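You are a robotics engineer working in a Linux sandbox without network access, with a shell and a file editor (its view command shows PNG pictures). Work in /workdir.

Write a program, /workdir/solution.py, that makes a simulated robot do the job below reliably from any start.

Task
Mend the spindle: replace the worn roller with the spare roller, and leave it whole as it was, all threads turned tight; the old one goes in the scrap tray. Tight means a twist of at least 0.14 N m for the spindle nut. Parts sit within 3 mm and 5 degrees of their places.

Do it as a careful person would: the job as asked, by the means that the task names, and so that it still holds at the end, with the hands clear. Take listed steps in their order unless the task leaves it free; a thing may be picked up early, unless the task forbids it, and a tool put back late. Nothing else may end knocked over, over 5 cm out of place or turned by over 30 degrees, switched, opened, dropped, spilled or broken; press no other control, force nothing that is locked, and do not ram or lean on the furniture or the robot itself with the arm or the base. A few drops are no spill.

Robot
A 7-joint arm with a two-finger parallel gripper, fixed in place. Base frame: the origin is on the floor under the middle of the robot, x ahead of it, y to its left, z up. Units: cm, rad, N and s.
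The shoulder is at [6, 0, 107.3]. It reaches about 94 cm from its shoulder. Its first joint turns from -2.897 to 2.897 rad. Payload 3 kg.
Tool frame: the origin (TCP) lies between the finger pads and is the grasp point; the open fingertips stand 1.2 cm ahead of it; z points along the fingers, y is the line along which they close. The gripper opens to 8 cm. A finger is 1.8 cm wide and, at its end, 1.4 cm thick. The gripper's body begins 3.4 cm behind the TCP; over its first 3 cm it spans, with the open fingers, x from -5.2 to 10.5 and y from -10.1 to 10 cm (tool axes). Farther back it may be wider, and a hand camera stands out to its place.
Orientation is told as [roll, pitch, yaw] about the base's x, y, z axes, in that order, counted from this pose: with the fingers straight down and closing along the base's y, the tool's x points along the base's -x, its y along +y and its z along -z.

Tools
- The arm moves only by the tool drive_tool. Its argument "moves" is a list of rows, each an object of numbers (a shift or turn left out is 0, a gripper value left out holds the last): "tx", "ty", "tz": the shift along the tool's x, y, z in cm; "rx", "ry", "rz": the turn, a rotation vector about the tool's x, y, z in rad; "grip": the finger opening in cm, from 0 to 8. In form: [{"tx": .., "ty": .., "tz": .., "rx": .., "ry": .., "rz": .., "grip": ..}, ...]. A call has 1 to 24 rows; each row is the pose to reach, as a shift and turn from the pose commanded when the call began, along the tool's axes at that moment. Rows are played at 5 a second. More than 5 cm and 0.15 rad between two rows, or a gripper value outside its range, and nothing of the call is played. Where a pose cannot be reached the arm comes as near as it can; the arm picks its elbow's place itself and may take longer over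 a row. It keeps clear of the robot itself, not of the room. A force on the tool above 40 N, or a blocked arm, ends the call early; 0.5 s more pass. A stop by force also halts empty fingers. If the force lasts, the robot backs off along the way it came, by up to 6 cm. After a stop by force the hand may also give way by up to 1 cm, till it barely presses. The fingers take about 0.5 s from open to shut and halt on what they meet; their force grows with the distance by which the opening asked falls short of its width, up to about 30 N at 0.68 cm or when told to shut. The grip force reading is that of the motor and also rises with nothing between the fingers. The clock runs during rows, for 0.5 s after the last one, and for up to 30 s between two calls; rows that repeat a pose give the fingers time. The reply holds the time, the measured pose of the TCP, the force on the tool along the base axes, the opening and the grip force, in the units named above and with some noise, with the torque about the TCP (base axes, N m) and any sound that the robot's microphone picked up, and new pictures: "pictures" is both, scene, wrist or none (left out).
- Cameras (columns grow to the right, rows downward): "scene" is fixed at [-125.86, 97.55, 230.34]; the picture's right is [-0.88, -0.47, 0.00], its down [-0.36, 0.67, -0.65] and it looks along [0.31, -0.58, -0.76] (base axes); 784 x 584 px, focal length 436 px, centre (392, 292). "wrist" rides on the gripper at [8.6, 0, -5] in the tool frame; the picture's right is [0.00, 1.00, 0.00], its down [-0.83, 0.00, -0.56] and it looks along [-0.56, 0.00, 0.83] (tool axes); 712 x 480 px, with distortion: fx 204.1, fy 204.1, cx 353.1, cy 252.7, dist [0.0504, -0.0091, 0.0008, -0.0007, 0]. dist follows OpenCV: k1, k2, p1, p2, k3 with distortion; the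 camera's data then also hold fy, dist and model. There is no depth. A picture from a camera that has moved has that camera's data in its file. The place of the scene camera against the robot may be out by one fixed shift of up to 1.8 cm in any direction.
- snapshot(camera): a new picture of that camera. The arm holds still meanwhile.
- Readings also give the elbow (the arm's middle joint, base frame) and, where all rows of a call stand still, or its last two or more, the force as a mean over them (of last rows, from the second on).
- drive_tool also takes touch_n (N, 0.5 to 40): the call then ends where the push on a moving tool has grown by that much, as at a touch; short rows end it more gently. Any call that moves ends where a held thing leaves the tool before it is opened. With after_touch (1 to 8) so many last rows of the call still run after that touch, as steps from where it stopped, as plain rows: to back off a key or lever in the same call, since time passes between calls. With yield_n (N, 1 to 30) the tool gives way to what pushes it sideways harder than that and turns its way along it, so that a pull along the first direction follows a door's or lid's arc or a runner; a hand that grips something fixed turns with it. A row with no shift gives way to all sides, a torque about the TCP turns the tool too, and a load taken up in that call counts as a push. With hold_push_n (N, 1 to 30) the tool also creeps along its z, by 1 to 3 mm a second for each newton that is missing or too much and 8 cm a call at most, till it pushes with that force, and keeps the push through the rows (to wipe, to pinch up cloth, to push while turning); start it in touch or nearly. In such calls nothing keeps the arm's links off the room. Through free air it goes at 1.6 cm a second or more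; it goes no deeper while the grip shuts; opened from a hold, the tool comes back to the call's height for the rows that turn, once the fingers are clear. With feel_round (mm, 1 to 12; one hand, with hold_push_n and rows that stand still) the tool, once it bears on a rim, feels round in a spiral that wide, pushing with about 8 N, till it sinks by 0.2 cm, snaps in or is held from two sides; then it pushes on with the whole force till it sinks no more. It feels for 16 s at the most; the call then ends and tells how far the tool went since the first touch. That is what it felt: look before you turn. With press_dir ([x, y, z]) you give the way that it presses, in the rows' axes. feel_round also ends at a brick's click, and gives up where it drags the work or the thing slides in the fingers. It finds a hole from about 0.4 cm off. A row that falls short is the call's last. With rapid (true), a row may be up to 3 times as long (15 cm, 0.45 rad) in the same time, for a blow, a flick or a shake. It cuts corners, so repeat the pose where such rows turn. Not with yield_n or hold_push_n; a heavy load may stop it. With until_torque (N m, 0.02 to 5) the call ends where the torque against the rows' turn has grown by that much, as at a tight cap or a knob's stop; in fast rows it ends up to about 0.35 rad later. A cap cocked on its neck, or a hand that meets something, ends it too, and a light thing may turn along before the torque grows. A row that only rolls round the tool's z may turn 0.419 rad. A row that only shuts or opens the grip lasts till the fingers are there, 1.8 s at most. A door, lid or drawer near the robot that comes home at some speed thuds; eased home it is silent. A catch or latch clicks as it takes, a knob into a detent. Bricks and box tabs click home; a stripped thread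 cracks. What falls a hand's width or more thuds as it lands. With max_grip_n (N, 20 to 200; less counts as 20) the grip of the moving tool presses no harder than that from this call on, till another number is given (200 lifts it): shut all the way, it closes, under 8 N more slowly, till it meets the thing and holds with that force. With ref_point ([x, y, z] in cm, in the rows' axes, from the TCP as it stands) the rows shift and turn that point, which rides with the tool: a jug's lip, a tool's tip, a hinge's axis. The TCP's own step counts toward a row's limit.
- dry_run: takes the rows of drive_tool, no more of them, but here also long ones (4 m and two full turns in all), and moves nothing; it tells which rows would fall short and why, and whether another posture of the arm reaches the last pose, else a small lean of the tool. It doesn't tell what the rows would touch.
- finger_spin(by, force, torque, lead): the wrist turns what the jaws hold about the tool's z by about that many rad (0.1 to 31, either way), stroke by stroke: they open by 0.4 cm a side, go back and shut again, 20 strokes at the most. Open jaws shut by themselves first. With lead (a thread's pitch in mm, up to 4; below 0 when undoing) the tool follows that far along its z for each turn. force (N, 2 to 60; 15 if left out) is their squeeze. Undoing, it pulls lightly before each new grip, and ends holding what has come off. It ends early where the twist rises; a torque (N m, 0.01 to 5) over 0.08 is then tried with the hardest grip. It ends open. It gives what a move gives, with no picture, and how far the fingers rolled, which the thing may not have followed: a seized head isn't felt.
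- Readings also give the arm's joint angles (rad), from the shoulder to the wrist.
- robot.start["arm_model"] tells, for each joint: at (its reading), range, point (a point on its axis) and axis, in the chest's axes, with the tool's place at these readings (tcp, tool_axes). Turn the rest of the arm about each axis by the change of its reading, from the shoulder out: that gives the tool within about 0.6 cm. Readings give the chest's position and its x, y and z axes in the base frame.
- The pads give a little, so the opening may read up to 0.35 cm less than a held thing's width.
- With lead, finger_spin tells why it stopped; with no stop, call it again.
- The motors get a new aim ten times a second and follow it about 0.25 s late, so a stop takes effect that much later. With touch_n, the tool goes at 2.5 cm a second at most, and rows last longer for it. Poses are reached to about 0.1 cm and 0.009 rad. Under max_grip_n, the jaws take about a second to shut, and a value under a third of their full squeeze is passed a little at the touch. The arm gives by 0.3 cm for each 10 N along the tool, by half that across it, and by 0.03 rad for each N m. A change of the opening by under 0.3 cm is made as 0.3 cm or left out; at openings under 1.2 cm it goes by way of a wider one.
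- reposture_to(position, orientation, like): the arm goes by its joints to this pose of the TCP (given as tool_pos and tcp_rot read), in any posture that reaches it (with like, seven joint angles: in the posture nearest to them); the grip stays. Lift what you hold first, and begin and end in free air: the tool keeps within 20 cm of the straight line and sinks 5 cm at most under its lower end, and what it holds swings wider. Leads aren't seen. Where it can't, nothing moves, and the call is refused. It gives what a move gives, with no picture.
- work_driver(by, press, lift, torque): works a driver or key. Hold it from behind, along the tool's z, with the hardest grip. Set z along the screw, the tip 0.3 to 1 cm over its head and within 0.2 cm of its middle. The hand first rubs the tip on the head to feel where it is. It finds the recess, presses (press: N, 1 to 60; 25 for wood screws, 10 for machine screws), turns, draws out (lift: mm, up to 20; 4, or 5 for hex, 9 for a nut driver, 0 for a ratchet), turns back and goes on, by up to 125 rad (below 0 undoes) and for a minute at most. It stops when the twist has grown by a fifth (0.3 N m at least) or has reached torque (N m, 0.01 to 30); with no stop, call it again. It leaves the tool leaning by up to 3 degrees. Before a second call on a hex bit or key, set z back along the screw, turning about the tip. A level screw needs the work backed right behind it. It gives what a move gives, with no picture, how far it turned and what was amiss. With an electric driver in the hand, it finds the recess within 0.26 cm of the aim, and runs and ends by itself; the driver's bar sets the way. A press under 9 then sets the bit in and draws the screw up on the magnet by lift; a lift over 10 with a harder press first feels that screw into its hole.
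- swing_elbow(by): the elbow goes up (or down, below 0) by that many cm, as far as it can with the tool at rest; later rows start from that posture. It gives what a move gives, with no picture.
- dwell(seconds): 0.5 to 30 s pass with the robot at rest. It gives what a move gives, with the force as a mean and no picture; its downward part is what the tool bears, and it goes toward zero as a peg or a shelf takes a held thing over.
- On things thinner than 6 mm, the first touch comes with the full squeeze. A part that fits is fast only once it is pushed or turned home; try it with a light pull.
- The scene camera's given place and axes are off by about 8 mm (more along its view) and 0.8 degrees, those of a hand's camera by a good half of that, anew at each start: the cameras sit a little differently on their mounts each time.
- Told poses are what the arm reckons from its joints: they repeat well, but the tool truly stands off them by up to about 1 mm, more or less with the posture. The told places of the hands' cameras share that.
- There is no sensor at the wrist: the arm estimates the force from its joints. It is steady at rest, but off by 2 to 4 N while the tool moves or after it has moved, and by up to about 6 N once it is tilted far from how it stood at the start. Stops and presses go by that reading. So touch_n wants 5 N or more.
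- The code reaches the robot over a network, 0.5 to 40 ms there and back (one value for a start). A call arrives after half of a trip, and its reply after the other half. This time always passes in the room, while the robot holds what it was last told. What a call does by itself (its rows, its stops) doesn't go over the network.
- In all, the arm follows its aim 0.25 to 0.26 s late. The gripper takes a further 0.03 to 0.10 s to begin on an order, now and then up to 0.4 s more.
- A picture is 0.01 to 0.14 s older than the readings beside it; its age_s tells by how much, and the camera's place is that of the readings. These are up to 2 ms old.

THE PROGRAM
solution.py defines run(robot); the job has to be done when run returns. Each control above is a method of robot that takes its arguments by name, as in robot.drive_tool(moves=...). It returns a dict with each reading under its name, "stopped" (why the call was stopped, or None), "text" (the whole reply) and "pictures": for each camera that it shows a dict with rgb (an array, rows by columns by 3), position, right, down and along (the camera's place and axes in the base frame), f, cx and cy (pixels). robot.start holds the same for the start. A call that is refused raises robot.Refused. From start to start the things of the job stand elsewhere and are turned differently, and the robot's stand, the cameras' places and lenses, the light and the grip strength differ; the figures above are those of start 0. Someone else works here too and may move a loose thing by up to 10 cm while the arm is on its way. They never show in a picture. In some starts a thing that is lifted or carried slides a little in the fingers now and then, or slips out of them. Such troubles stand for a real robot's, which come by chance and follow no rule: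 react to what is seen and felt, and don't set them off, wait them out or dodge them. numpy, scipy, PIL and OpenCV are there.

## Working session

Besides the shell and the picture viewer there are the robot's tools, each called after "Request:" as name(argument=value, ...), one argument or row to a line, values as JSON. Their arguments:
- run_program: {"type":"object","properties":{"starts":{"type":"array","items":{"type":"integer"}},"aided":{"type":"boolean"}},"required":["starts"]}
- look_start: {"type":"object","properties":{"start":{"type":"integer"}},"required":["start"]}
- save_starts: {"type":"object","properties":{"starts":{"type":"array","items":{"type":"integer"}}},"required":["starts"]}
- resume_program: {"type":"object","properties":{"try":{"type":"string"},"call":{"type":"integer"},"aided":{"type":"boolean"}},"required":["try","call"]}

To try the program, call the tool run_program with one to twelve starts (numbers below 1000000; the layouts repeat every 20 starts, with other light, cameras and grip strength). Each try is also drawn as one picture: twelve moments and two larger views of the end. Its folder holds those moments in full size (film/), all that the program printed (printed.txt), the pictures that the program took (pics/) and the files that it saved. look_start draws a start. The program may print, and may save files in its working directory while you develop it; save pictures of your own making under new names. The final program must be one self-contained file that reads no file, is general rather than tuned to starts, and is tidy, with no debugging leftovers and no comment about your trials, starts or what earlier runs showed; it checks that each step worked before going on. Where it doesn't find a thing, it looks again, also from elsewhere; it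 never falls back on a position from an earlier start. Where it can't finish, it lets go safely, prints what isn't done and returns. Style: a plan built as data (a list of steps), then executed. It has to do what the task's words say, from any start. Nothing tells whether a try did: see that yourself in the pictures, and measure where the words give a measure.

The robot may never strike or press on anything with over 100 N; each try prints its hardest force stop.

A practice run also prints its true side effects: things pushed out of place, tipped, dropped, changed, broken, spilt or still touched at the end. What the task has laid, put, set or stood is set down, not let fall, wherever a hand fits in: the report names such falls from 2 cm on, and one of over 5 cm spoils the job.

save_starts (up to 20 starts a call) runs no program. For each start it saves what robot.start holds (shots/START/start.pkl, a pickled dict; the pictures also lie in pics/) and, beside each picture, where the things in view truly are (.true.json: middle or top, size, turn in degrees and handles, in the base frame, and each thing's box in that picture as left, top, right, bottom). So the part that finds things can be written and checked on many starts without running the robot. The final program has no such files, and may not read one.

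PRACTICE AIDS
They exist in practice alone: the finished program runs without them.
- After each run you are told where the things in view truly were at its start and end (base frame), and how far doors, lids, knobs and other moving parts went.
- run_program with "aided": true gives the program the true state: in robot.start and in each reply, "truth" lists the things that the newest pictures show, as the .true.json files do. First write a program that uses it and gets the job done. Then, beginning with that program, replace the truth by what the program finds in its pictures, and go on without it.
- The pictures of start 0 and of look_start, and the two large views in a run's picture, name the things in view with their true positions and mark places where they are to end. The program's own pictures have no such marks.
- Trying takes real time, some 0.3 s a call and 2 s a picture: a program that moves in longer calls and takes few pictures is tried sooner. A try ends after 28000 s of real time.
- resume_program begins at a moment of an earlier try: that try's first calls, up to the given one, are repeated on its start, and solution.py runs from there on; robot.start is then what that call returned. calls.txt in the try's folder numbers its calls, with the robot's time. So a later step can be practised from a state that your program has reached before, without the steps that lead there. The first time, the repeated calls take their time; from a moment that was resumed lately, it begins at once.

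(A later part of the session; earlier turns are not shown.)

```bash
cd /workdir; cat dev/c_fit.py dev/d_find.py
```

```text
def outline(view, shape, feet, axis):
    """Points, tangents and shares of the edges that a part shows, for many feet at once."""
    feet, length = feet + shape.neck * axis, shape.height - shape.neck
    eye = view.pos - feet
    rise = np.sum(eye * axis, -1, keepdims=True)
    near = eye - rise * axis
    away = np.linalg.norm(near, axis=-1, keepdims=True) + 1e-6
    near = near / away
    side = np.cross(axis, near)
    limb = np.arccos(np.minimum(shape.radius / away, 1.0))
    one = np.ones_like(limb)
    top, base = rise > length, rise < 0
    whole, half = np.arange(-11.5, 12) / 12, np.arange(-4.5, 5) / 5
    arcs = [(shape.radius, length * ~base, np.where(top | base, np.pi, limb) * whole, 1.0),
            (shape.bore, np.where(base, -shape.neck, length), np.pi * (top | base) * whole[::2], 2.0),
            (shape.radius, length * base, limb * half, 0.7)]
    if shape.neck:
        arcs.append((NECK_RADIUS, -shape.neck, np.where(base, np.pi, limb * ~top) * whole[::2], 1.5))
    points, tangents = [], []
    for radius, height, angles, share in arcs:
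        cos, sin = np.cos(angles)[..., None], np.sin(angles)[..., None]
        points.append((feet + height * axis)[:, None] + radius * (cos * near[:, None] + sin * side[:, None]))
        tangents.append(share * radius * (angles[:, 1] - angles[:, 0])[:, None, None]
                        * (cos * side[:, None] - sin * near[:, None]))
    for sign in (-1, 1):
        rim = feet + shape.radius * (np.cos(limb) * near + sign * np.sin(limb) * side)
        points.append(rim[:, None] + (np.arange(0.5, 5) / 5 * length)[:, None] * (one * axis)[:, None])
        tangents.append(np.repeat(((limb > 0) * axis)[:, None] * length / 5, 5, axis=1))
    return np.concatenate(points, 1), np.concatenate(tangents, 1)


def edge_score(view, shape, feet, axis=UP, all_round=False):
    """How well the picture's edges run along a part's outline: about 0 for none, 1 for all.

    With `all_round`, the direction that fits worst counts for half, so that no straight edge passes.
    """
    points, tangents = outline(view, shape, feet, axis)
    pixels = view.project(points)
    along = (view.project(points + 0.01 * tangents) - pixels) * 100
    length = np.linalg.norm(along, axis=-1)
    along /= length[..., None] + 1e-9
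    gx, gy = (view.sample(slope, pixels) for slope in view.slope)
    across = np.linalg.norm(gx * along[..., 1:] - gy * along[..., :1], axis=-1)
    astray = np.linalg.norm(gx * along[..., :1] + gy * along[..., 1:], axis=-1)
    strength = (across - astray) / (across + astray + 0.12)
    weight = length * view.inside(pixels) * ~view.hidden(points)
    found, wanted = 1.2 * weight * strength, weight + 0.2 * length + 1e-9
    score = found.sum(1) / wanted.sum(1)
    if not all_round:
        return score
    shares = np.square(np.square(along @ np.array([[1, 0.71, 0, -0.71], [0, 0.71, 1, 0.71]])))
    worst = np.min(np.einsum("ij,ijk->ik", found, shares) / (np.einsum("ij,ijk->ik", wanted, shares) + 1e-9), 1)
    return (score + worst) / 2


def climb(score, start, ways, reach, step, finest=0.01):
    """The best point on a grid round `start`, refined on finer and finer grids."""
    ways = np.atleast_2d(ways)
    while True:
        points = start + grid(*[span(r, step) for r in np.broadcast_to(reach, len(ways))]) @ ways
        scores = np.concatenate([score(points[i:i + 4000]) for i in range(0, len(points), 4000)])
        start = points[np.argmax(scores)]
        if step <= finest:
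            return start, scores.max()
        reach, step = 1.5 * step, step / 2


def brightness(colour):
    return colour.mean(-1)


def warmth(colour):
    return (colour[..., 0] + colour[..., 1]) / 2 - colour[..., 2]


def redness(colour):
    return colour[..., 0] - (colour[..., 1] + colour[..., 2]) / 2


def spindle_score(view, tops):
    """How much the picture looks like the whole spindle, with its nut's top at these points."""
    near = (view.pos - tops) * [1, 1, 0]
    near /= np.linalg.norm(near, axis=1, keepdims=True) + 1e-6
    side = np.cross(UP, near)
    places = np.array([(0.9, 0, -0.3), (1.6, 0, -5.5), (1.6, 0, -10.2), (1.6, 0, -14.7), (3.2, 0, -19.3),
                       (0, 3.2, -5.3), (0, -3.2, -5.3), (0, 3.2, 0), (0, -3.2, 0)])
    points = tops[:, None] + places[:, :1] * near[:, None] + places[:, 1:2] * side[:, None] + places[:, 2:] * UP
    pixels = view.project(points)
    nut, upper, worn, lower, plate, left, right, *beside = view.sample(view.log, pixels).swapaxes(0, 1)
    cues = [(warmth(nut) - np.maximum(*map(warmth, beside))) / 0.4,
            (np.minimum(brightness(left), brightness(right)) - brightness(upper)) / 0.4,
            brightness(worn - upper) / 0.4, brightness(worn - lower) / 0.4,
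            (plate[:, 2] - plate[:, 0] - worn[:, 2] + worn[:, 0]) / 0.25]
    cues = np.tanh(cues)
    seen = view.inside(pixels[:, :5]).all(1) & ~view.hidden(points[:, :5]).any(1)
    return seen * ((cues.mean(0) + cues.min(0)) / 2 - 0.25)


def find_spindle(views, shoulder):
    """The likeliest place of the nut's top, and the number of pictures that agree on it."""
    tops = grid(span(90, 0.8), span(90, 0.8), [0.0])
    tops = tops[(apart(tops, 0 * UP) > 35) & (apart(tops, 0 * UP) < 90)] + level(shoulder, 0)

    def score(points):
        return sum(spindle_score(view, points) for view in views)

    found = []
    for z in np.arange(78, 106, 1.5):
        scores = score(tops + z * UP)
        found.append((scores.max(), tops[np.argmax(scores)] + z * UP))
    found.sort(key=lambda item: -item[0])
    top, _ = max((climb(score, top, np.eye(3), 1.5, 0.3, 0.3) for _, top in found[:5]), key=lambda item: item[1])
    return top, sum(spindle_score(view, top[None])[0] > 0.25 for view in views)


def calibrate(views, top, reach):
    """The camera's true mount and the nut's top, from the nut's outline in several pictures."""
    nut, mount = SHAPES["nut"], views[0].mount
    for window, loss in ((reach, "soft_l1"), (0.3, "cauchy")):
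        marks = []
        for view in views:
            view.set_mount(mount)
            across = np.linalg.svd((top - view.pos)[None])[2][1:]
            foot, score = climb(lambda feet: edge_score(view, nut, feet), top - nut.height * UP,
                                across, window, 0.07, 0.005)
            if score > 0.25 and view.inside(view.project(foot), 30):
                marks.append((view, view.project(foot + nut.height * UP)))

        def misses(guess):
            for view in views:
                view.set_mount(guess[:6])
            seen = [(view.project(guess[6:]) - pixel) / 0.4 for view, pixel in marks]
            return np.concatenate([*seen, guess[:3] / 0.6, guess[3:6] / 0.012, (guess[6:] - top) / 5])

        fit = least_squares(misses, np.r_[mount, top], loss=loss, x_scale=[1] * 3 + [0.05] * 3 + [1] * 3)
        mount, top = fit.x[:6], fit.x[6:]
    agreeing = np.linalg.norm(misses(fit.x)[:-9].reshape(-1, 2), axis=1) < 4
    return mount, top, int(agreeing.sum())


def agreed_slopes(views, points):
    """The colour gradients that the pictures agree on, for a grid of points in a plane; NaN if unseen."""
    slopes = []
    for view in views:
        pixels = view.project(points)
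        seen = view.inside(pixels) & ~view.hidden(points)
        image = np.where(seen[..., None], view.sample(view.log, pixels), np.nan)
        slopes.append(np.stack(np.gradient(ndimage.gaussian_filter(image, (1, 1, 0)), axis=(0, 1)), -1))
    slopes = np.ma.masked_invalid(slopes)
    return np.where(slopes.count(axis=0) >= 3, np.ma.median(slopes, axis=0).filled(0), np.nan)


def find_leaning(views, centre, offsets, slopes, bearing):
    """The plane (a point, its normal) of the leaflet that leans behind the spindle.

    Its foot is a straight edge on the bench, and the pictures agree on the print that rises from it.
    """
    angles, distances = bearing + span(1.3, 0.015), np.arange(6, 34, 0.5)
    lengths = []
    for angle in angles:
        across, along = np.linalg.norm(slopes @ turn(UP * angle)[:2, :2], axis=-2).T
        lengths.append(np.histogram(offsets @ compass(angle), distances,
                                    weights=np.tanh(np.maximum(across - 3 * along, 0) / 0.03))[0])
    lengths = np.array(lengths)
    peaks = np.argwhere(lengths == ndimage.maximum_filter(lengths, (21, 9)))
    planes = []
    for i, j in sorted(peaks, key=lambda peak: -lengths[tuple(peak)])[:6]:
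        foot, along = centre + distances[j] * compass(angles[i]), compass(angles[i] + np.pi / 2)
        up = np.cos(LEAFLET_LEAN) * compass(angles[i]) + np.sin(LEAFLET_LEAN) * UP
        points = foot + span(30, 0.4)[:, None, None] * along + np.arange(6, 22, 0.4)[:, None] * up
        planes.append((lengths[i, j] * np.nansum(agreed_slopes(views, points) ** 2), foot, np.cross(up, along)))
    return max(planes, key=lambda plane: plane[0])[1:]


def find_plate(views, base):
    """The yaw of the spindle's blue plate."""
    corners = grid([-1, 1], [-1, 1], [0])

    def score(yaws):
        turns, total = turn(yaws * UP), 0
        for sign, margin in ((2, [-0.3, -0.3, 0]), (-1, [-0.3, 0.3, 0]), (-1, [0.3, -0.3, 0])):
            points = base + PLATE[2] * UP + np.einsum("nij,kj->nki", turns, corners * (PLATE + margin))
            for view in views:
                colour = view.colour(points) - view.grey
                seen = view.inside(view.project(points)) & ~view.hidden(points)
                total = total + sign * np.sum(seen * np.clip(colour[..., 2] - colour[..., 0], 0, 0.25), 1)
        return total

    return climb(score, np.zeros(1), [1.0], np.pi / 2, 0.02)[0][0]


def tray_score(view, poses, bench, in_sight):
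    """How well a red box at these poses (x, y, 10 * yaw) covers the red in a picture."""
    edge = np.linspace(-0.8, 0.8, 6)
    ring = np.concatenate([grid(edge, [-1, 1]), grid([-1, 1], edge)]) * TRAY[:2]
    outward = np.concatenate([grid(0 * edge, [-1, 1]), grid([-1, 1], 0 * edge)])
    local = np.array([[np.column_stack([ring + outward * (gap - inset), np.full(len(ring), bench + z)])
                       for inset, z in ((0.0, TRAY[2]), (0.4, 0.0))] for gap in (-0.4, 0.4)])
    points = np.einsum("nij,abcj->nabci", turn(poses[:, 2:] / 10 * UP), local)
    points[..., :2] += poses[:, None, None, None, :2]
    red = np.clip((redness(view.colour(points) - view.grey) - 0.15) / 0.3, 0, 1)
    red = np.where(in_sight(view, points), red, 0.5)
    return red[:, 0].min(1).mean(1) - red[:, 1].min(1).mean(1)


def reddest_spot(views, centre, reach, in_sight):
    spots = centre + grid(span(reach, 1.0), span(reach, 1.0), [1.5])
    points = spots[:, None] + grid(span(3.6, 1.8), span(3.6, 1.8), [0.0])
    red = sum(np.mean(np.where(in_sight(view, points), redness(view.colour(points) - view.grey) > 0.3, 0.3), 1)
              for view in views)
    return spots[np.argmax(ndimage.uniform_filter(red.reshape(2 * round(reach) + 1, -1), 3))]


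def colour_score(view, shape, feet, axis=UP):
    """Whether a part at these places has its proper colour: from -1 for no to 1 for yes."""
    middle = feet + axis * shape.height / 2
    ring = np.array([compass(angle) for angle in np.arange(12) * np.pi / 6])
    body = view.colour(middle[:, None] + ring * 0.8 * min(shape.radius, 0.55 * shape.height + 0.4))
    around = view.colour(middle[:, None] + ring * (shape.radius + shape.height / 2 + 0.8))
    colour = np.median(body, 1) - np.median(around, 1)
    warm, dark = np.tanh((warmth(colour) - 0.15) / 0.1), np.tanh((-brightness(colour) - 0.25) / 0.2)
    return {"brass": warm, "bronze": warm, "black": np.minimum(dark, -warm), "pale": -warm}[shape.colour]


def part_score(views, shape, feet, axis=UP, all_round=False):
    """How well a part fits at these places; of several pictures, two have to bear it out."""
    scores = [edge_score(view, shape, feet, axis, all_round) + 0.1 * colour_score(view, shape, feet, axis)
              for view in views]
    return np.sort(scores, axis=0)[-2:][0]
```

```bash
cd /workdir; cat dev/e_scene.py; cat dev/z_debug.py dev/h_tumble.py dev/h_drop.py dev/summ.py dev/util.py
```

```text
# ----------------------------------------------------------------------------------- the bench

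MAP_REACH, MAP_STEP = 48, 0.25
WORKSPACE = 29  # farther from the spindle, parts are looked for on bare bench only


@dataclass(frozen=True)
class Place:
    """Where a part is: "spindle", "bench", "tray", "hand" (then in the tool frame) or "lost"."""
    site: str
    foot: np.ndarray
    axis: np.ndarray
    heading: float = None  # a heading of the hand that is known to have room there
    fell: bool = False  # it was not set down, but found there

    @property
    def upright(self):
        return self.axis[2] > 0.93

    def flipped(self, shape):
        return replace(self, foot=self.foot + shape.height * self.axis, axis=-self.axis)


def hand_points(opening):
    """Points that fill the fingers, the palm, the camera and the wrist, in the tool frame."""
    half = opening / 2
    boxes = [[(-0.9, 0.9), (half, half + 1.5), (-1, 1.2)], [(-1, 1), (half, half + 2.8), (-3.4, -1)],
             [(-2.1, 2.1), (0, 10.1), (-4.4, -3.4)], [(-3.1, 3.1), (0, 10.1), (-11, -4.45)],
             [(-5.3, -3.5), (0, 2.6), (-10, -4.45)], [(3.5, 11), (0, 2.6), (-11.5, -5)],
             [(8, 11), (0, 2.6), (-5, -4)], [(-5.3, 5.3), (0, 5.3), (-26, -11.5)]]
    points = np.vstack([grid(*[np.linspace(a, b, int((b - a) / 1.4) + 2) for a, b in box]) for box in boxes])
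    return np.vstack([points, points * [1, -1, 1]])


class Scene:
    """What is known of the bench and of the things on it."""

    def __init__(self, views, top, bearing):
        self.top = top
        self.base = top + BENCH * UP
        self.yaw = find_plate(views, self.base)
        self.parts = {name: Place("spindle", self.seat(name), UP) for name in SEATS}
        self.parts["spare roller"] = Place("lost", self.base, UP)
        offsets = grid(span(MAP_REACH, MAP_STEP), span(MAP_REACH, MAP_STEP), [0.0])
        slopes = agreed_slopes(views, (self.base + offsets).reshape(round(len(offsets) ** 0.5), -1, 3))
        self.edge_distance = MAP_STEP * ndimage.distance_transform_edt(np.linalg.norm(slopes, axis=(2, 3)) < 0.045)
        near = np.abs(offsets).max(1) <= 36
        self.leaflet = find_leaning(views, self.base, offsets[near],
                                    np.nan_to_num(slopes).reshape(-1, 3, 2)[near], bearing)
        self.tray = self.tray_yaw = None

    def seat(self, name):
        return self.top + SEATS[name] * UP

    def middle(self, name):
        return self.parts[name].foot + self.parts[name].axis * SHAPES[name].height / 2

    def loose(self, but):
        return [name for name, place in self.parts.items() if name != but and place.site in ("bench", "tray")]

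    def bare(self, points):
        """How far round these points the bench was bare at the survey."""
        cells = ((points - self.base)[:, :2] + MAP_REACH) / MAP_STEP
        return ndimage.map_coordinates(self.edge_distance, cells.T, order=0)

    def past_tray(self, points):
        if self.tray is None:
            return np.full(points.shape[:-1], np.inf)
        return past_box(points, self.tray, self.tray_yaw, TRAY)

    def before_leaflet(self, points):
        return (points - self.leaflet[0]) @ self.leaflet[1]

    def floor(self, points, margin=0.0):
        """These points, brought down to the bench, the spindle's plate or the tray's floor."""
        height = np.maximum(TRAY_FLOOR * (self.past_tray(points) < 0),
                            PLATE[2] * (past_box(points, self.base, self.yaw, PLATE) < margin))
        return points * [1, 1, 0] + (self.base[2] + height)[..., None] * UP

    def resting(self, shape, spots, axis):
        """The feet of parts that rest with their middles over these spots."""
        return self.floor(spots) + shape.resting_height(axis)[..., None] * UP - axis * shape.height / 2

    def site_at(self, point):
        return "tray" if self.past_tray(point) < 0 else "bench"

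    def gap(self, points, but, radii=0.0):
        """The least distance from points or balls to anything on the bench but one part."""
        if np.any(points[:, 2] - self.floor(points, 0.15)[:, 2] < 0.1):
            return 0.0
        solids = [(apart(points, self.base) - radius, height) for radius, height in STAND]
        solids += [(past_box(points, self.base, self.yaw, CLAMP), CLAMP[2]),
                   (self.before_leaflet(points), LEAFLET_HEIGHT),
                   (np.abs(self.past_tray(points) + 0.3) - 0.3, TRAY[2])]
        for name, place in self.parts.items():
            if name != but and place.site in ("spindle", "bench", "tray"):
                shape, middle, lean = SHAPES[name], self.middle(name), apart(place.axis, 0 * UP)
                solids.append((apart(points, middle) - np.hypot(shape.radius, lean * shape.height / 2),
                               middle[2] - self.base[2] + max(shape.height / 2, lean * shape.radius)))
        above = points[:, 2] - self.base[2]
        return min((np.hypot(np.maximum(aside, 0), np.maximum(above - height, 0)) - radii).min()
                   for aside, height in solids)

    def in_sight(self, view, points):
        """Whether a picture shows these points, with neither hand nor spindle in the way."""
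        sight = view.pos - points
        reach = np.minimum((self.top[2] - points[..., 2]) / sight[..., 2], 1.0)
        share = np.sum((self.top - points)[..., :2] * sight[..., :2], -1) / (apart(sight, 0 * UP) ** 2 + 1e-9)
        past = apart(points + np.clip(share, 0, reach)[..., None] * sight, self.top) > 2.0
        return past & view.inside(view.project(points), 10) & ~view.hidden(points)

    def behind_parts(self, view, points, but):
        """Whether any loose part but one covers these points in a picture."""
        rays = (points - view.pos) / np.linalg.norm(points - view.pos, axis=-1, keepdims=True)
        covered = np.zeros(len(points), bool)
        for name in self.loose(but):
            place, shape = self.parts[name], SHAPES[name]
            for share in (0.2, 0.6, 1.0):
                centre = place.foot + share * shape.height * place.axis
                covered |= np.linalg.norm(np.cross(rays, centre - view.pos), axis=-1) < shape.radius
        return covered

    def spot_tray(self, views, centre, reach):
        """Whether the tray shows near a point. Its known place holds unless another fits clearly better."""
        def score(poses):
            return np.mean([tray_score(view, poses, self.base[2], self.in_sight) for view in views], 0)

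        spot = reddest_spot(views, centre, reach, self.in_sight)
        pose, best = climb(score, np.r_[spot[:2], 0.0], np.eye(3), (3.0, 3.0, 16), 0.6, 0.1)
        least = 0.3
        if self.tray is not None:
            near, fit = climb(score, np.r_[self.tray[:2], 10 * self.tray_yaw], np.eye(3), 0.4, 0.2, 0.1)
            if fit > best - 0.2:
                pose, best, least = near, fit, 0.5
        if best > least:
            self.tray, self.tray_yaw = level(pose, self.base[2]), pose[2] / 10
        return best > 0.3

    def spot_part(self, name, views, centre, reach, axes, shunned=()):
        """The best match for a loose part within reach of a point, as (score, place).

        A spot counts for less if it is far off, if it was never bare, and each time it was tried in vain.
        """
        shape = SHAPES[name]
        spots = self.floor(centre + grid(span(reach, 0.2), span(reach, 0.2), [0.0]))
        middles, busy = spots + UP * shape.height * 0.7, []
        for view in views:
            edges = np.linalg.norm([view.sample(slope, view.project(middles)) for slope in view.slope], axis=(0, 2))
            edges = np.minimum(edges, 0.1).reshape(round(len(spots) ** 0.5), -1)
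            seen = self.in_sight(view, middles) & ~self.behind_parts(view, middles, name)
            busy.append(ndimage.gaussian_filter(edges, 4).ravel() * seen)
        bare, slim = self.bare(spots), min(shape.radius, shape.height / 2) - 0.3
        busy = np.sort(busy, axis=0)[-2:][0] * (1 + (bare > 1)) / (20 + apart(spots, centre))
        busy *= (self.before_leaflet(spots) > 0) & (past_box(spots, self.base, self.yaw, CLAMP) > slim) \
            & (np.abs(self.past_tray(spots) + 0.2) > 0.5) & ((bare > 2.5) | (apart(spots, self.base) < WORKSPACE))
        for other in self.loose(name):
            busy *= apart(spots, self.middle(other)) > SHAPES[other].radius + slim
        best = np.argsort(-busy)[:10000]
        spots = spots[best[busy[best] > 0]]
        if not len(spots):
            return 0.0, None

        def score(points, axis):
            doubt = (0.002 * apart(points, centre) + 0.08 * np.clip(2.0 - self.bare(points), 0, 1.5)
                     + sum(0.15 * (apart(points, spot) < 2) for spot in shunned))
            return part_score(views, shape, self.resting(shape, points, axis), axis, all_round=True) - doubt

        found = []
        for axis in axes:
            scores = np.concatenate([score(spots[i:i + 2500], axis) for i in range(0, len(spots), 2500)])
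            spot, best = climb(lambda points: score(points, axis), spots[np.argmax(scores)], FLAT, 0.3, 0.1)
            found.append((best, Place(self.site_at(spot), self.resting(shape, spot, axis), axis)))
        return max(found, key=lambda item: item[0])

    def refit(self, name, view, reach):
        """A loose part's outline fitted anew near its known place, as (score, place)."""
        place, shape = self.parts[name], SHAPES[name]
        axis = UP if place.upright else place.axis
        spot, score = climb(lambda spots: part_score([view], shape, self.resting(shape, spots, axis), axis),
                            self.middle(name), FLAT, reach, 0.08)
        return score, replace(place, foot=self.resting(shape, spot, axis), axis=axis)

    def refit_fallen(self, name, view):
        """As `refit`, for a part that may stand, lie or lean in any way."""
        shape, fits = SHAPES[name], []

        def pose(numbers):
            axis = turn(numbers[..., 2:] @ FLAT)[..., 2]
            return self.resting(shape, numbers[..., :2] @ FLAT, axis), axis

        def score(numbers):
            return part_score([view], shape, *pose(numbers), all_round=True)

        leans = [0 * UP, *(np.pi / 2 * LYING)]
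        if shape.neck:
            leans += [np.pi * LYING[0], *(-np.pi / 2 * LYING)]
        for lean in leans:
            fits.append(climb(score, np.r_[self.middle(name)[:2], lean[:2]], np.eye(4)[:2], 1.0, 0.08, 0.04))
        numbers, plain = max(fits, key=lambda fit: fit[1])
        leaning, best = climb(score, numbers, np.eye(4), 0.3, 0.1, 0.025)
        foot, axis = pose(leaning if best > plain + 0.08 or numbers[2:].any() else numbers)
        return best, replace(self.parts[name], site=self.site_at(foot), foot=foot, axis=axis)

    def parking(self, name):
        """Free spots on the bench, each with a cost: near the spindle but well apart from all else."""
        spots = self.base + grid(span(21, 1.5), span(21, 1.5), [0.0])
        tall = SHAPES[name].height > 2
        distance = apart(spots, self.base)
        rooms = [(self.bare(spots), 2.0, 4.0), (self.past_tray(spots), 4.0, 8.0 if tall else 6.0),
                 (self.before_leaflet(spots), 3.0, 5.0), (distance, 8.5, 11.0)]
        rooms += [(apart(spots, self.middle(other)), 5.0, 14.0 if tall and other == "spare roller" else
                   9.0 if SHAPES[other].height > 2 or tall else 7.0) for other in self.loose(name)]
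        cost = 0.3 * distance + sum(np.maximum(wanted - room, 0) for room, _, wanted in rooms)
        free = np.all([room > least for room, least, _ in rooms], axis=0) & (distance < 22)
        return list(zip(cost[free], spots[free]))


# ---- development only
import pickle, traceback, time
LOG=[]; NOTES=open('notes.txt','w'); JOB=[None]; CALLS=[0]
def _fmt(x):
    if isinstance(x,(float,np.floating)): return f'{x:.3f}'
    if isinstance(x,(np.ndarray,list)) and len(x) and isinstance(x[0],(float,np.floating)): return '['+' '.join(f'{v:.2f}' for v in x)+']'
    return str(x)
def note(*a):
    t=JOB[0].arm.reply['time'] if JOB[0] else 0
    NOTES.write(f'c{CALLS[0]} p{len(LOG)-1} t{t:.0f} '+' '.join(map(_fmt,a))+'\n'); NOTES.flush()
def _look(self):
    o=self.robot.snapshot(camera='wrist'); CALLS[0]+=1; picture=o['pictures']['wrist']; p=dict(picture); p['rgb']=cv2.imencode('.png',p['rgb'])[1]
    LOG.append(dict(tag=traceback.extract_stack()[-2].name,pic=p,pos=self.arm.pos,rot=self.arm.rot,joints=self.arm.joints,opening=self.arm.opening,truth=o.get('truth'),mount=self.mount,tool=self.tool,held=self.held,
        parts=self.scene and {k:(v.site,v.foot,v.axis) for k,v in self.scene.parts.items()},top=self.scene and self.scene.top, tray=self.scene and (self.scene.tray,self.scene.tray_yaw),leaflet=self.scene and self.scene.leaflet))
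    load = self.held and (self.scene.middle(self.held), 1.35 * SHAPES[self.held].radius)
    return View(picture,self.mount,self.tool,self.arm.opening,load)
Job.look=_look
_init=Job.__init__
def _i(self,robot): _init(self,robot); JOB[0]=self
Job.__init__=_i
_call=Arm.call
def _c(self,control,**k):
    t=_call(self,control,**k); CALLS[0]+=1
    if 'heard' in t or 'sound' in t or (self.reply['stopped'] and 'as much as was asked' not in self.reply['stopped']): note('EVENT',control,self.reply['stopped'],self.pos,[l for l in t.split('\n') if 'heard' in l or 'sound' in l])
    return t
Arm.call=_c
_run=run
def run(robot):
    try: _run(robot)
    finally: pickle.dump(dict(log=LOG,start={k:v for k,v in robot.start.items() if k!='pictures'}),open('log.pkl','wb'))

# ---- development only: forced tumbles
_RNG=np.random.default_rng(); _N={}
_sd=Job.set_down
def _tumble(self,pos,rot):
    name=self.held; arm=self.arm
    if _N.get(name,0)<(3 if name=='nut' else 1) and self.scene.parts[name].axis@rot[2]>0.95:
        _N[name]=_N.get(name,0)+1
        t=self.hold.tilt; t2=t+(_RNG.uniform(1.0,1.35) if t<0.4 else -_RNG.uniform(1.0,1.4))
        r2=attitude(heading_of(rot),t2); hand=hand_points(opening_for(name))
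        for h in (3,4,5,6,8,10,13,17):
            if self.scene.gap(pos+h*UP+hand@r2.T,name)>0.8 and self.scene.gap(pos+h*UP+hand@attitude(heading_of(rot),(t+t2)/2).T,name)>0.8 and self.chain.reaches(pos+h*UP,r2):
                arm.move(pos+h*UP,rot,2.0,touch=BUMP); arm.move(pos+h*UP,r2,2.0,touch=BUMP)
                note('FORCED',name,h,t2-t); raise Slipped('forced')
    return _sd(self,pos,rot)
Job.set_down=_tumble
def _bring(self,name,site):
    try:
        self.bring(name,site)
        if name=='nut':
            while _N.get(name,0)<3 and self.scene.parts[name].site=='bench':
                n=_N.get(name,0); self.pick(name); self.bring(name,site)
                if _N.get(name,0)==n: break
        t=LOG[-1]['truth'] or []
        m=self.scene.middle(name)
        t=[x for x in t if 'centre' in x and apart(x['centre'],m)<2.5]
        note('RESULT',name,self.scene.parts[name].site,m,[(x['name'],x['centre'],x.get('tilt')) for x in t])
    except Trouble as e:
        note('RESULT',name,'FAILED',e); self.let_go()
        if self.scene.parts[name].site=='spindle': raise
PLAN[2:]=[(w,_bring,a) for w,_,a in PLAN[2:8]]+PLAN[-2:]

# ---- development only: forced drops
_RNG=np.random.default_rng(); _S=dict(count=None,n={})
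_close=Job.close_on
def _cl(self,name,hold):
    _close(self,name,hold)
    on_spindle=apart(self.arm.pos,self.scene.top)<2
    _S['count']=None
    if _S['n'].get((name,on_spindle),0)<1 and _RNG.random()<0.75:
        _S['count']=int(_RNG.integers(1,22 if on_spindle else 30)); _S['key']=(name,on_spindle)
Job.close_on=_cl
_call2=Arm.call
def _c2(self,control,**k):
    job=JOB[0]
    if control=='drive_tool' and job and job.held and self.held_width>0 and _S['count']:
        rows=k['moves']
        for i,r in enumerate(rows):
            p=self.aim_pos+self.aim_rot@np.array([r['tx'],r['ty'],r['tz']])
            foot=p+self.aim_rot@job.scene.parts[job.held].foot
            if foot[2]>job.scene.top[2]+0.2 or (apart(foot,job.scene.top)>2 and p[2]>job.scene.base[2]+12):
                _S['count']-=1
                if _S['count']==0:
                    rows[i]['grip']=self.held_width+1.5; k['moves']=rows[:i+3]
                    _S['n'][_S['key']]=_S['n'].get(_S['key'],0)+1
                    _call2(self,control,**k)
                    note('FORCED',job.held,foot-job.scene.top)
                    raise Slipped('forced')
    return _call2(self,control,**k)
Arm.call=_c2
import sys,re,glob
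for d in sorted(glob.glob(f'runs/{sys.argv[1]}_*')):
    out=[]; 
    for l in open(d+'/notes.txt'):
        w=l.split(); k=w[3]
        if k=='FORCED': out.append(f'\n  {w[1]} {w[4]}:')
        elif k=='search':
            m=re.search(r' (-?\d\.\d+) \[.*\] \[.* (\S+)\]',l); out.append('s%.2f%s'%(float(m[1]),'U' if float(m[2])>.9 else 'L') if m else 's-')
        elif k=='close':
            m=re.search(r' (-?\d\.\d+) \[.*\] \[.* (\S+)\]',l); out.append('c%.2f%s'%(float(m[1]),'U' if float(m[2])>.93 else 'L'))
        elif k=='TROUBLE': out.append('!'+' '.join(w[5:]).replace('there is no room for the hand at the','NOROOM').replace('roller','')[:22]+'!')
        elif k=='set': out.append('set')
        elif k=='RESULT': out.append('=>'+('FAIL' if 'FAILED' in l else ','.join(re.findall(r"\], (\w+)\)",l)))+' |')
    print(d[5:],' '.join(out)[:int(sys.argv[2])])
import pickle,glob,sys,json,time
np.set_printoptions(suppress=True,precision=3,linewidth=200)
def mkview(e,mount=np.zeros(6)):
    p=dict(e['pic']); p['rgb']=cv2.imdecode(p['rgb'],-1); a,b=told_pose(p); return View(p,mount,e.get('tool') or ((e['pos']-a)@b,b.T@e['rot']),e['opening'],e.get('held') and (e['parts'][e['held']][1]+e['parts'][e['held']][2]*SHAPES[e['held']].height/2,1.35*SHAPES[e['held']].radius))
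def load(d): return pickle.load(open(d+'/log.pkl','rb'))
def crop(v,P,half=40,size=160,pts=None,text=None):
    c=v.project(np.array(P)); s=size/(2*half)
    M=np.array([[s,0,size/2-s*c[0]],[0,s,size/2-s*c[1]]])
    im=cv2.warpAffine(v.rgb[:,:,::-1].astype(np.uint8),M,(size,size),flags=cv2.INTER_CUBIC)
    if pts is not None:
        for q in (v.project(pts).reshape(-1,2)-c)*s+size/2:
            x,y=np.round(q).astype(int)
            if 0<=x<size and 0<=y<size: im[y,x]=(0,255,0)
    if text: cv2.putText(im,text,(2,11),0,0.38,(0,255,255),1)
    return im
def sheet(ims,cols,path='/tmp/m.png'):
    ims=list(ims)
    while len(ims)%cols: ims.append(np.zeros_like(ims[0]))
    cv2.imwrite(path,np.vstack([np.hstack(ims[i:i+cols]) for i in range(0,len(ims),cols)]))
def note(*a): pass
NAMES={'nut':'spindle nut','bush':'bronze bush','collar':'steel collar','upper roller':'rubber roller','spacer':'nylon spacer','worn roller':'worn roller','spare roller':'spare roller'}
def true_of(e,name,near):
    c=[t for t in e['truth'] or [] if t['name']==NAMES[name] and 'centre' in t]
    return min(c,key=lambda t:np.linalg.norm(np.array(t['centre'])-near)) if c else None
def overlay(v,shape,foot,axis,half=50,size=260,text=None):
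    P=outline(v,shape,foot[None],axis)[0][0]; h=v.hidden(P); c=foot+axis*shape.height*0.6
    im=crop(v,c,half,size,None,text); s=size/(2*half)
    for q,hh in zip((v.project(P)-v.project(c))*s+size/2,h):
        cv2.circle(im,tuple(np.round(q).astype(int).tolist()),1,(0,0,255) if hh else (0,255,0),-1)
    return im
def mkscene(e):
    s=Scene.__new__(Scene); s.top=e['top']; s.base=s.top+BENCH*UP; s.tray,s.tray_yaw=e['tray']; s.leaflet=e['leaflet']
    s.parts={k:Place(*v) for k,v in e['parts'].items()}; return s

def fullscene(log,e):
    vs=[mkview(x,e['mount']) for x in log if x['parts'] is None]
    s=Scene(vs,e['top'],np.arctan2(e['top'][1],e['top'][0]-6)); s.tray,s.tray_yaw=e['tray']
    s.parts={k:Place(*v) for k,v in e['parts'].items()}; return s
```

```bash
cd /workdir; sed -n 1,360p dev/f_job.py
```

```text
# ------------------------------------------------------------------------------------- the job

WORK_HEADING = -1.05  # the hand's heading at the spindle, less the spindle's bearing
TILTS = (-0.45, 0.87)  # how far the hand can tilt at the bench
TOUCH, BUMP = 8.0, 14.0  # N
TIGHT = 0.28  # N m, twice the least twist that is asked for
SEEN = 0.3
# Heading less bearing, tilt, and place (ahead, left, up) from the nut's top.
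FAR_VIEWS = [(-3.14, 0.0, (2, 0, 12)), (-1.9, 0.3, (-2, -5, 11))]
NEAR_VIEWS = [(-4.5, 0.0, (0, 0, 4)), (-3.4, 0.0, (-4, 5, 3.5)), (-2.3, 0.0, (0, -6, 3.5)),
              (-1.05, 0.0, (0, 0, 3)), (-0.5, 0.6, (-3, 6, 5)), (-1.6, SLANT, (-4, -5, 4)),
              (-1.05, SLANT, (-2, 0, 3.5)), (-1.05, 0.6, (-6, 0, 12))]


def opening_for(name):
    return 2 * SHAPES[name].radius + 1.2


def crowding(room):
    return 3 * max(2.5 - room, 0)


@dataclass(frozen=True)
class Hold:
    """How a part is taken."""
    place: Place
    tilt: float  # the hand's tilt for carrying it and setting it down
    width: float
    proper: bool = False  # whether it can go onto the shaft or into the tray in this grip


class Guess:
    """The odds of where, beside the place aimed at, a held part's bore lines up with the shaft."""

    def __init__(self):
        self.shifts = grid(span(0.6, 0.02), span(0.6, 0.02), [0.0])
        self.odds = (1 + (apart(self.shifts, 0 * UP) / 0.12) ** 2) ** -2.0

    def best(self):
        return self.shifts[np.argmax(ndimage.gaussian_filter(self.odds.reshape(61, 61), 2))]

    def missed(self, shift, least, most):
        """Takes in a try that was off by between `least` and `most`."""
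        off = apart(self.shifts, shift)
        self.odds *= np.clip(0.5 + np.minimum(off - least, most - off) / 0.06, 0.04, 1)


class Job:
    def __init__(self, robot):
        self.robot = robot
        self.arm = Arm(robot)
        self.chain = self.arm.chain
        eye, axes = told_pose(robot.start["pictures"]["wrist"])
        self.tool = ((self.arm.pos - eye) @ axes, axes.T @ self.arm.rot)
        self.mount = np.zeros(6)
        self.scene = None
        self.heading = 0.0
        self.held = None
        self.hold = None
        self.shunned = []  # spots where a part was looked for in vain
        self.blocked = []  # poses of the tool on the way to which something was met
        self.nut_height = None
        self.nut_tight = False

    def look(self):
        picture = self.robot.snapshot(camera="wrist")["pictures"]["wrist"]
        load = self.held and (self.scene.middle(self.held), 1.35 * SHAPES[self.held].radius)
        return View(picture, self.mount, self.tool, self.arm.opening, load)

    # Getting to know the bench

    def sweep(self):
        """Looks round until three pictures agree on where the spindle stands."""
        shoulder, views = self.chain.shoulder, []

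        def look_toward(bearing):
            self.arm.reposture(shoulder + 48 * compass(bearing) + 9 * UP, attitude(bearing + np.pi, -0.15))
            views.append(self.look())
            return find_spindle(views[-5:], shoulder)

        ahead = self.chain.bearing(self.arm.pos)
        for aside in (0.0, 0.45, -0.45, 0.9, -0.9, 1.35, -1.35):
            top, count = look_toward(ahead + aside)
            for beside in (0.0, 0.3, -0.3):
                if 0 < count < 3:
                    top, count = look_toward(self.chain.bearing(top) + beside)
            if count >= 3:
                return [view for view in views if spindle_score(view, top[None])[0] > 0.2], top
        raise Trouble("the spindle was not found")

    def survey(self):
        """Finds the spindle, trues the camera on its nut and maps the bench."""
        views, top = self.sweep()
        self.mount, top, _ = calibrate(views, top, 2.0)
        for stage in (FAR_VIEWS, NEAR_VIEWS):
            for heading, tilt, offset in stage:
                heading += self.chain.bearing(top)
                go = self.arm.reposture if stage is FAR_VIEWS else self.arm.move
                pos, rot = top + turn(UP * heading) @ offset, attitude(heading, tilt)
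                if self.chain.reaches(pos, rot):
                    go(pos, rot)
                    views.append(self.look())
            self.mount, top, count = calibrate(views, top, 1.3)
            note('calibrated', top, count, len(views), self.mount)
            if count < 0.6 * len(views):
                raise Trouble("the pictures do not agree on the spindle's nut")
        self.heading = self.chain.bearing(top) + WORK_HEADING
        self.scene = scene = Scene(views, top, self.chain.bearing(top))
        scene.spot_tray(views[-2:], scene.base, 32)
        score, place = scene.spot_part("spare roller", views[-5:], scene.base, 32, [UP])
        note('spare', score, place and place.foot, 'tray', scene.tray)
        if score > SEEN:
            scene.parts["spare roller"] = place
        self.nut_height = self.feel_nut()

    def feel_nut(self):
        """The height of the nut's top, from a touch with the shut fingers."""
        arm, top = self.arm, self.scene.top
        self.travel(top, attitude(self.heading), grip=0.0)
        touched = arm.set_height(top[2] + 2.4, touch=BUMP) or arm.set_height(top[2] + 0.5, step=0.1, touch=TOUCH)
        height = arm.pos[2] - FINGERTIP[2]
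        note('felt', height, top)
        self.rise()
        if not touched:
            raise Trouble("the nut is not where it should be")
        return height

    def find_things(self):
        """Looks again, from elsewhere, for what the survey did not show."""
        scene = self.scene
        if scene.tray is None and not any(scene.spot_tray([view], scene.base, 36)
                                          for view in self.vantages(scene.base)):
            raise Trouble("the tray was not found")
        if scene.parts["spare roller"].site == "lost":
            self.search("spare roller")

    # Getting about

    def cruise_height(self, rot):
        """The tool's height at which it and its load pass over the spindle."""
        hang = max(self.standoff(rot)[2], 1.4) if self.held else 2.5
        return self.scene.top[2] + 1.4 + hang

    def rise(self):
        height = self.cruise_height(self.arm.aim_rot)
        if self.arm.pos[2] < height - 0.5:
            self.arm.set_height(height, step=1.2 if self.held else 3.0)

    def routes(self, goal, rot):
        """Lists of poses that lead to a pose. A load is not turned over the spindle if that can be helped."""
        start, first, top = self.arm.aim_pos, self.arm.aim_rot, self.scene.top
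        if self.held and np.linalg.norm(turn_vector(first.T @ rot)) > 0.3 and apart(start, goal) > 8:
            way = 7 * (goal - start) / apart(start, goal)
            if apart(start, top) < 3:
                yield [(start + way, first), (goal, rot)]
            elif apart(goal, top) < 3:
                yield [(goal - way, rot), (goal, rot)]
        yield [(goal, rot)]
        for nearer in (0, 5, 10, 15):
            for point in (start, goal):
                via = level(point, max(start[2], goal[2])) - nearer * compass(self.chain.bearing(point))
                yield [(via, first), (via, rot), (goal, rot)]

    def travel(self, pos, rot, grip=None):
        """Goes over the spindle's top to the point above `pos`."""
        arm = self.arm
        self.rise()
        above = level(pos, self.cruise_height(rot))
        if not self.held and abs(arm.joints[2]) > 0.25 and self.chain.reaches(above + 6 * UP, rot):
            arm.set_height(above[2] + 6)
            arm.reposture(above + 6 * UP, rot)
        routes = (route for route in self.routes(above, rot)
                  if self.chain.passes([(arm.aim_pos, arm.aim_rot), *route]))
        for pose in next(routes, [(above, rot)]):
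            arm.move(*pose, step=2.0 if self.held else 3.0, grip=grip)

    def descend(self, pos, rot=None, step=1.0):
        if self.arm.move(pos, rot, step, touch=BUMP):
            self.blocked.append((pos, self.arm.aim_rot))
            raise Trouble("something is in the way")

    def approach(self, name, pos, rot):
        """Goes down to a pose from above; aside at the present height only if that is short and clear."""
        arm, hand = self.arm, hand_points(opening_for(name))
        above = level(pos, max(arm.aim_pos[2], pos[2]))
        path = self.chain.path((arm.aim_pos, arm.aim_rot), (above, rot), 0.5)
        if len(path) > 4 or any(self.scene.gap(point + hand @ axes.T, name) < 0.2 for point, axes in path):
            self.travel(pos, rot)
        else:
            arm.move(above, rot)
        self.descend(pos, step=2.0)

    def choose(self, name, options):
        """The best of (cost, position, attitude, ...) for the tool; lack of room adds to the cost."""
        hand, least, best = hand_points(opening_for(name)), np.inf, None
        for cost, pos, rot, *more in sorted(options, key=lambda option: option[0]):
            if cost >= least:
                break
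            cost += sum(12 * (apart(pos, point) < 3 and np.abs(rot - axes).max() < 0.4) for point, axes in self.blocked)
            room = self.scene.gap(pos + hand @ rot.T, name)
            if room < 0.3 or cost + crowding(room) >= least:
                continue
            joints = self.chain.solve(pos, rot)
            if joints is None or self.chain.solve(level(pos, self.scene.top[2] + 4.5), rot) is None:
                continue
            centres, radii = self.chain.bulk(joints)
            room = min(room, self.scene.gap(centres, name, radii) - 1.0)
            cost += crowding(room) + 10 * max(0.45 - joints[5], 0) + 5 * max(1.0 - joints[3], 0)
            if room > 0.3 and cost < least:
                least, best = cost, (pos, rot, *more)
        if best is None:
            raise NoRoom(f"there is no room for the hand at the {name}")
        note('choose', name, least, best[0], self.chain.wound(*best[:2]), np.arccos(min(-best[1][2,2],1)), [(h.tilt,h.width,h.proper) for h in best[2:]])
        return best

    def attitudes(self, point, tilt, step=0.2):
        """Attitudes at a point, each with a cost for turning away from the heading used at the spindle."""
        return [(0.8 * abs(wound - WORK_HEADING), attitude(self.chain.bearing(point) + wound, tilt))
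                for wound in np.arange(-5.25, 0.3, step)]

    # Keeping track of things

    def refresh(self, view):
        """Follows the tray and the parts on the bench, which somebody may have moved."""
        scene = self.scene
        if scene.in_sight(view, scene.tray):
            scene.spot_tray([view], scene.tray, 14)
        for name in scene.loose(None):
            place, middle = scene.parts[name], scene.middle(name)
            around = middle + grid([-1.5, 1.5], [-1.5, 1.5], [0.0])
            if place.site == "bench" and place.upright and not place.fell and scene.in_sight(view, around).all() \
                    and scene.refit(name, view, 0.6)[0] < 0.8 * SEEN:
                score, place = scene.spot_part(name, [view], middle, 12, [UP])
                note('missing', name, score, place and place.foot)
                if score > 1.2 * SEEN:
                    scene.parts[name] = place

    def vantages(self, centre):
        """Pictures from above: from three sides of a point, and then from all round the spindle."""
        points = [centre + 6 * compass(self.heading + angle) for angle in (np.pi, 1.2, -1.2)]
        points += [self.scene.base + radius * compass(self.heading + angle + radius / 8)
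                   for radius in (11, 21) for angle in np.arange(5) * 0.4 * np.pi]
        for point in points:
            for heading, tilt in ((WORK_HEADING, 0.6), (-np.pi, 0.0)):
                rot = attitude(self.chain.bearing(point) + heading, tilt)
                pos = level(point, self.cruise_height(rot)) - 4 * compass(heading_of(rot))
                if self.scene.gap(pos + hand_points(8) @ rot.T, None) > 1.5 and self.chain.solve(pos, rot) is not None:
                    self.travel(pos, rot, grip=8.0)
                    yield self.look()
                    break

    def search(self, name):
        """Looks for a part: on the spindle, and standing or lying on the bench."""
        scene, last = self.scene, self.scene.parts[name]
        if apart(last.foot, scene.top) < 3 and last.foot[2] > scene.base[2] + 4 and self.seen_on_spindle(name):
            return
        views, best = [], (0.0, None)
        for view in self.vantages(last.foot):
            views.append(view)
            if len(views) >= 3:
                found = scene.spot_part(name, views[-3:], last.foot, 42, [UP, *LYING], self.shunned)
                best = max(best, found, key=lambda item: item[0])
                note('search', name, found[0], found[1] and found[1].foot, found[1] and found[1].axis)
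                if best[0] > max(0.36 - 0.025 * len(views), 0.18):
                    scene.parts[name] = replace(best[1], fell=True)
                    return
        raise Trouble(f"the {name} was not found")

    def seen_on_spindle(self, name):
        """Looks along the shaft for a part: on its seat, on the shaft's shoulder or on its end."""
        scene, shape = self.scene, SHAPES[name]
        self.travel(scene.top + 1.0 * compass(self.heading), attitude(self.heading), grip=6.0)
        view = self.look()
        perches = [(SEATS[name], 0.15), (SHAFT_SHOULDER, 0.15), (NUT_CAUGHT, 0.8)]
        scores = [climb(lambda feet: part_score([view], shape, feet), scene.top + height * UP, FLAT, reach, 0.05)[1]
                  for height, reach in perches]
        note('on spindle', name, scores)
        place = replace(scene.parts[name], site="lost")
        if max(scores) > SEEN:
            place = replace(place, site="spindle", foot=scene.top + perches[np.argmax(scores)][0] * UP, axis=UP)
        scene.parts[name] = place
        return place.site == "spindle"

    def confirm(self, name):
        """Takes a close look at a loose part, and marks it as lost if it is not there."""
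        scene, view = self.scene, self.look()
        before = scene.parts[name]
        unsure = before.fell or not before.upright
        score, place = scene.refit_fallen(name, view) if unsure else scene.refit(name, view, 1.2)
        note('close', name, score, place.foot - before.foot, place.axis)
        if score < (0.7 if unsure else 1.0) * SEEN:
            self.shunned.append(before.foot)
            place = replace(before, site="lost")
        scene.parts[name] = place
        return place.site != "lost"

    # Taking hold

    def close_on(self, name, hold):
        """Shuts the fingers on a part and notes how it sits in them."""
        arm, place = self.arm, hold.place
        arm.fingers(0.0)
        note('closed', name, arm.opening, arm.reply['grasp_force'], arm.reply['wrist_force'], arm.joints)
        if abs(arm.opening - (hold.width - 0.08)) > 0.35:
            arm.fingers(opening_for(name))
            self.scene.parts[name] = replace(place, site="lost")
            raise Trouble(f"the fingers missed the {name}")
        self.held, self.hold, arm.held_width = name, hold, arm.opening
        axis, half = place.axis @ arm.rot, SHAPES[name].height / 2
        middle = ((place.foot - arm.pos) @ arm.rot + half * axis) * [1, 0, 1]
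        self.scene.parts[name] = Place("hand", middle - half * axis, axis)

    def spindle_grip(self, name):
        """The tool's pose for a part on the spindle."""
        tilt, lift = GRIPS[name]
        rot = attitude(self.heading, tilt)
        return self.scene.parts[name].foot + lift * UP - rot @ pad_point(tilt), rot

    def take_off(self, name):
        """Takes a part off the spindle; the nut is unscrewed."""
        arm, scene = self.arm, self.scene
        pos, rot = self.spindle_grip(name)
        self.travel(pos, rot, grip=opening_for(name))
        self.refresh(self.look())
        self.descend(pos + 0.6 * UP)
        arm.settle(pos, rot)
        if name == "nut":
            self.unscrew()
        else:
            place = scene.parts[name]
            centred = place.foot[2] < scene.top[2] + SHAFT_SHOULDER + 0.1
            self.close_on(name, Hold(place, GRIPS[name][0], 2 * SHAPES[name].radius, centred))
        if arm.set_height(self.cruise_height(arm.aim_rot), step=0.5, touch=20.0):
            raise Trouble(f"the {name} sticks on the shaft")

    def grips(self, name):
        """Ways to grip a loose part, as (cost, position, attitude, hold)."""
        return self.grips_standing(name) if abs(self.scene.parts[name].axis[2]) > 0.93 else self.grips_lying(name)

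    def grips_standing(self, name):
        """The part's proper grip, and others for tight spots. One that is upside down is to be laid on its side."""
        place, shape = self.scene.parts[name], SHAPES[name]
        floor, width = self.scene.middle(name) - shape.height / 2 * UP, 2 * shape.radius
        kinds = [(0, *GRIPS[name], pad_point(GRIPS[name][0]))]
        kinds += [(7 + 10 * higher, tilt, max(shape.height - 1.5, 0.25) + higher,
                   FINGERTIP if shape.height > 2 else pad_point(tilt))
                  for tilt in (SLANT, 0.4, 0.0, TILTS[0]) for higher in (0.0, 0.4)]
        for cost, tilt, lift, offset in kinds:
            hold = Hold(place, tilt, width, cost == 0 and place.axis[2] > 0.999)
            if not place.upright:
                hold = Hold(place, TILTS[tilt < 0], width)
                cost += 100 * max(1.2 - abs(hold.tilt - tilt), 0)
            attitudes = self.attitudes(floor, tilt, 0.1)
            if place.heading is not None:
                attitudes.append((-2, attitude(place.heading, tilt)))
            for more, rot in attitudes:
                yield cost + more, floor + lift * UP - rot @ offset, rot, hold
```

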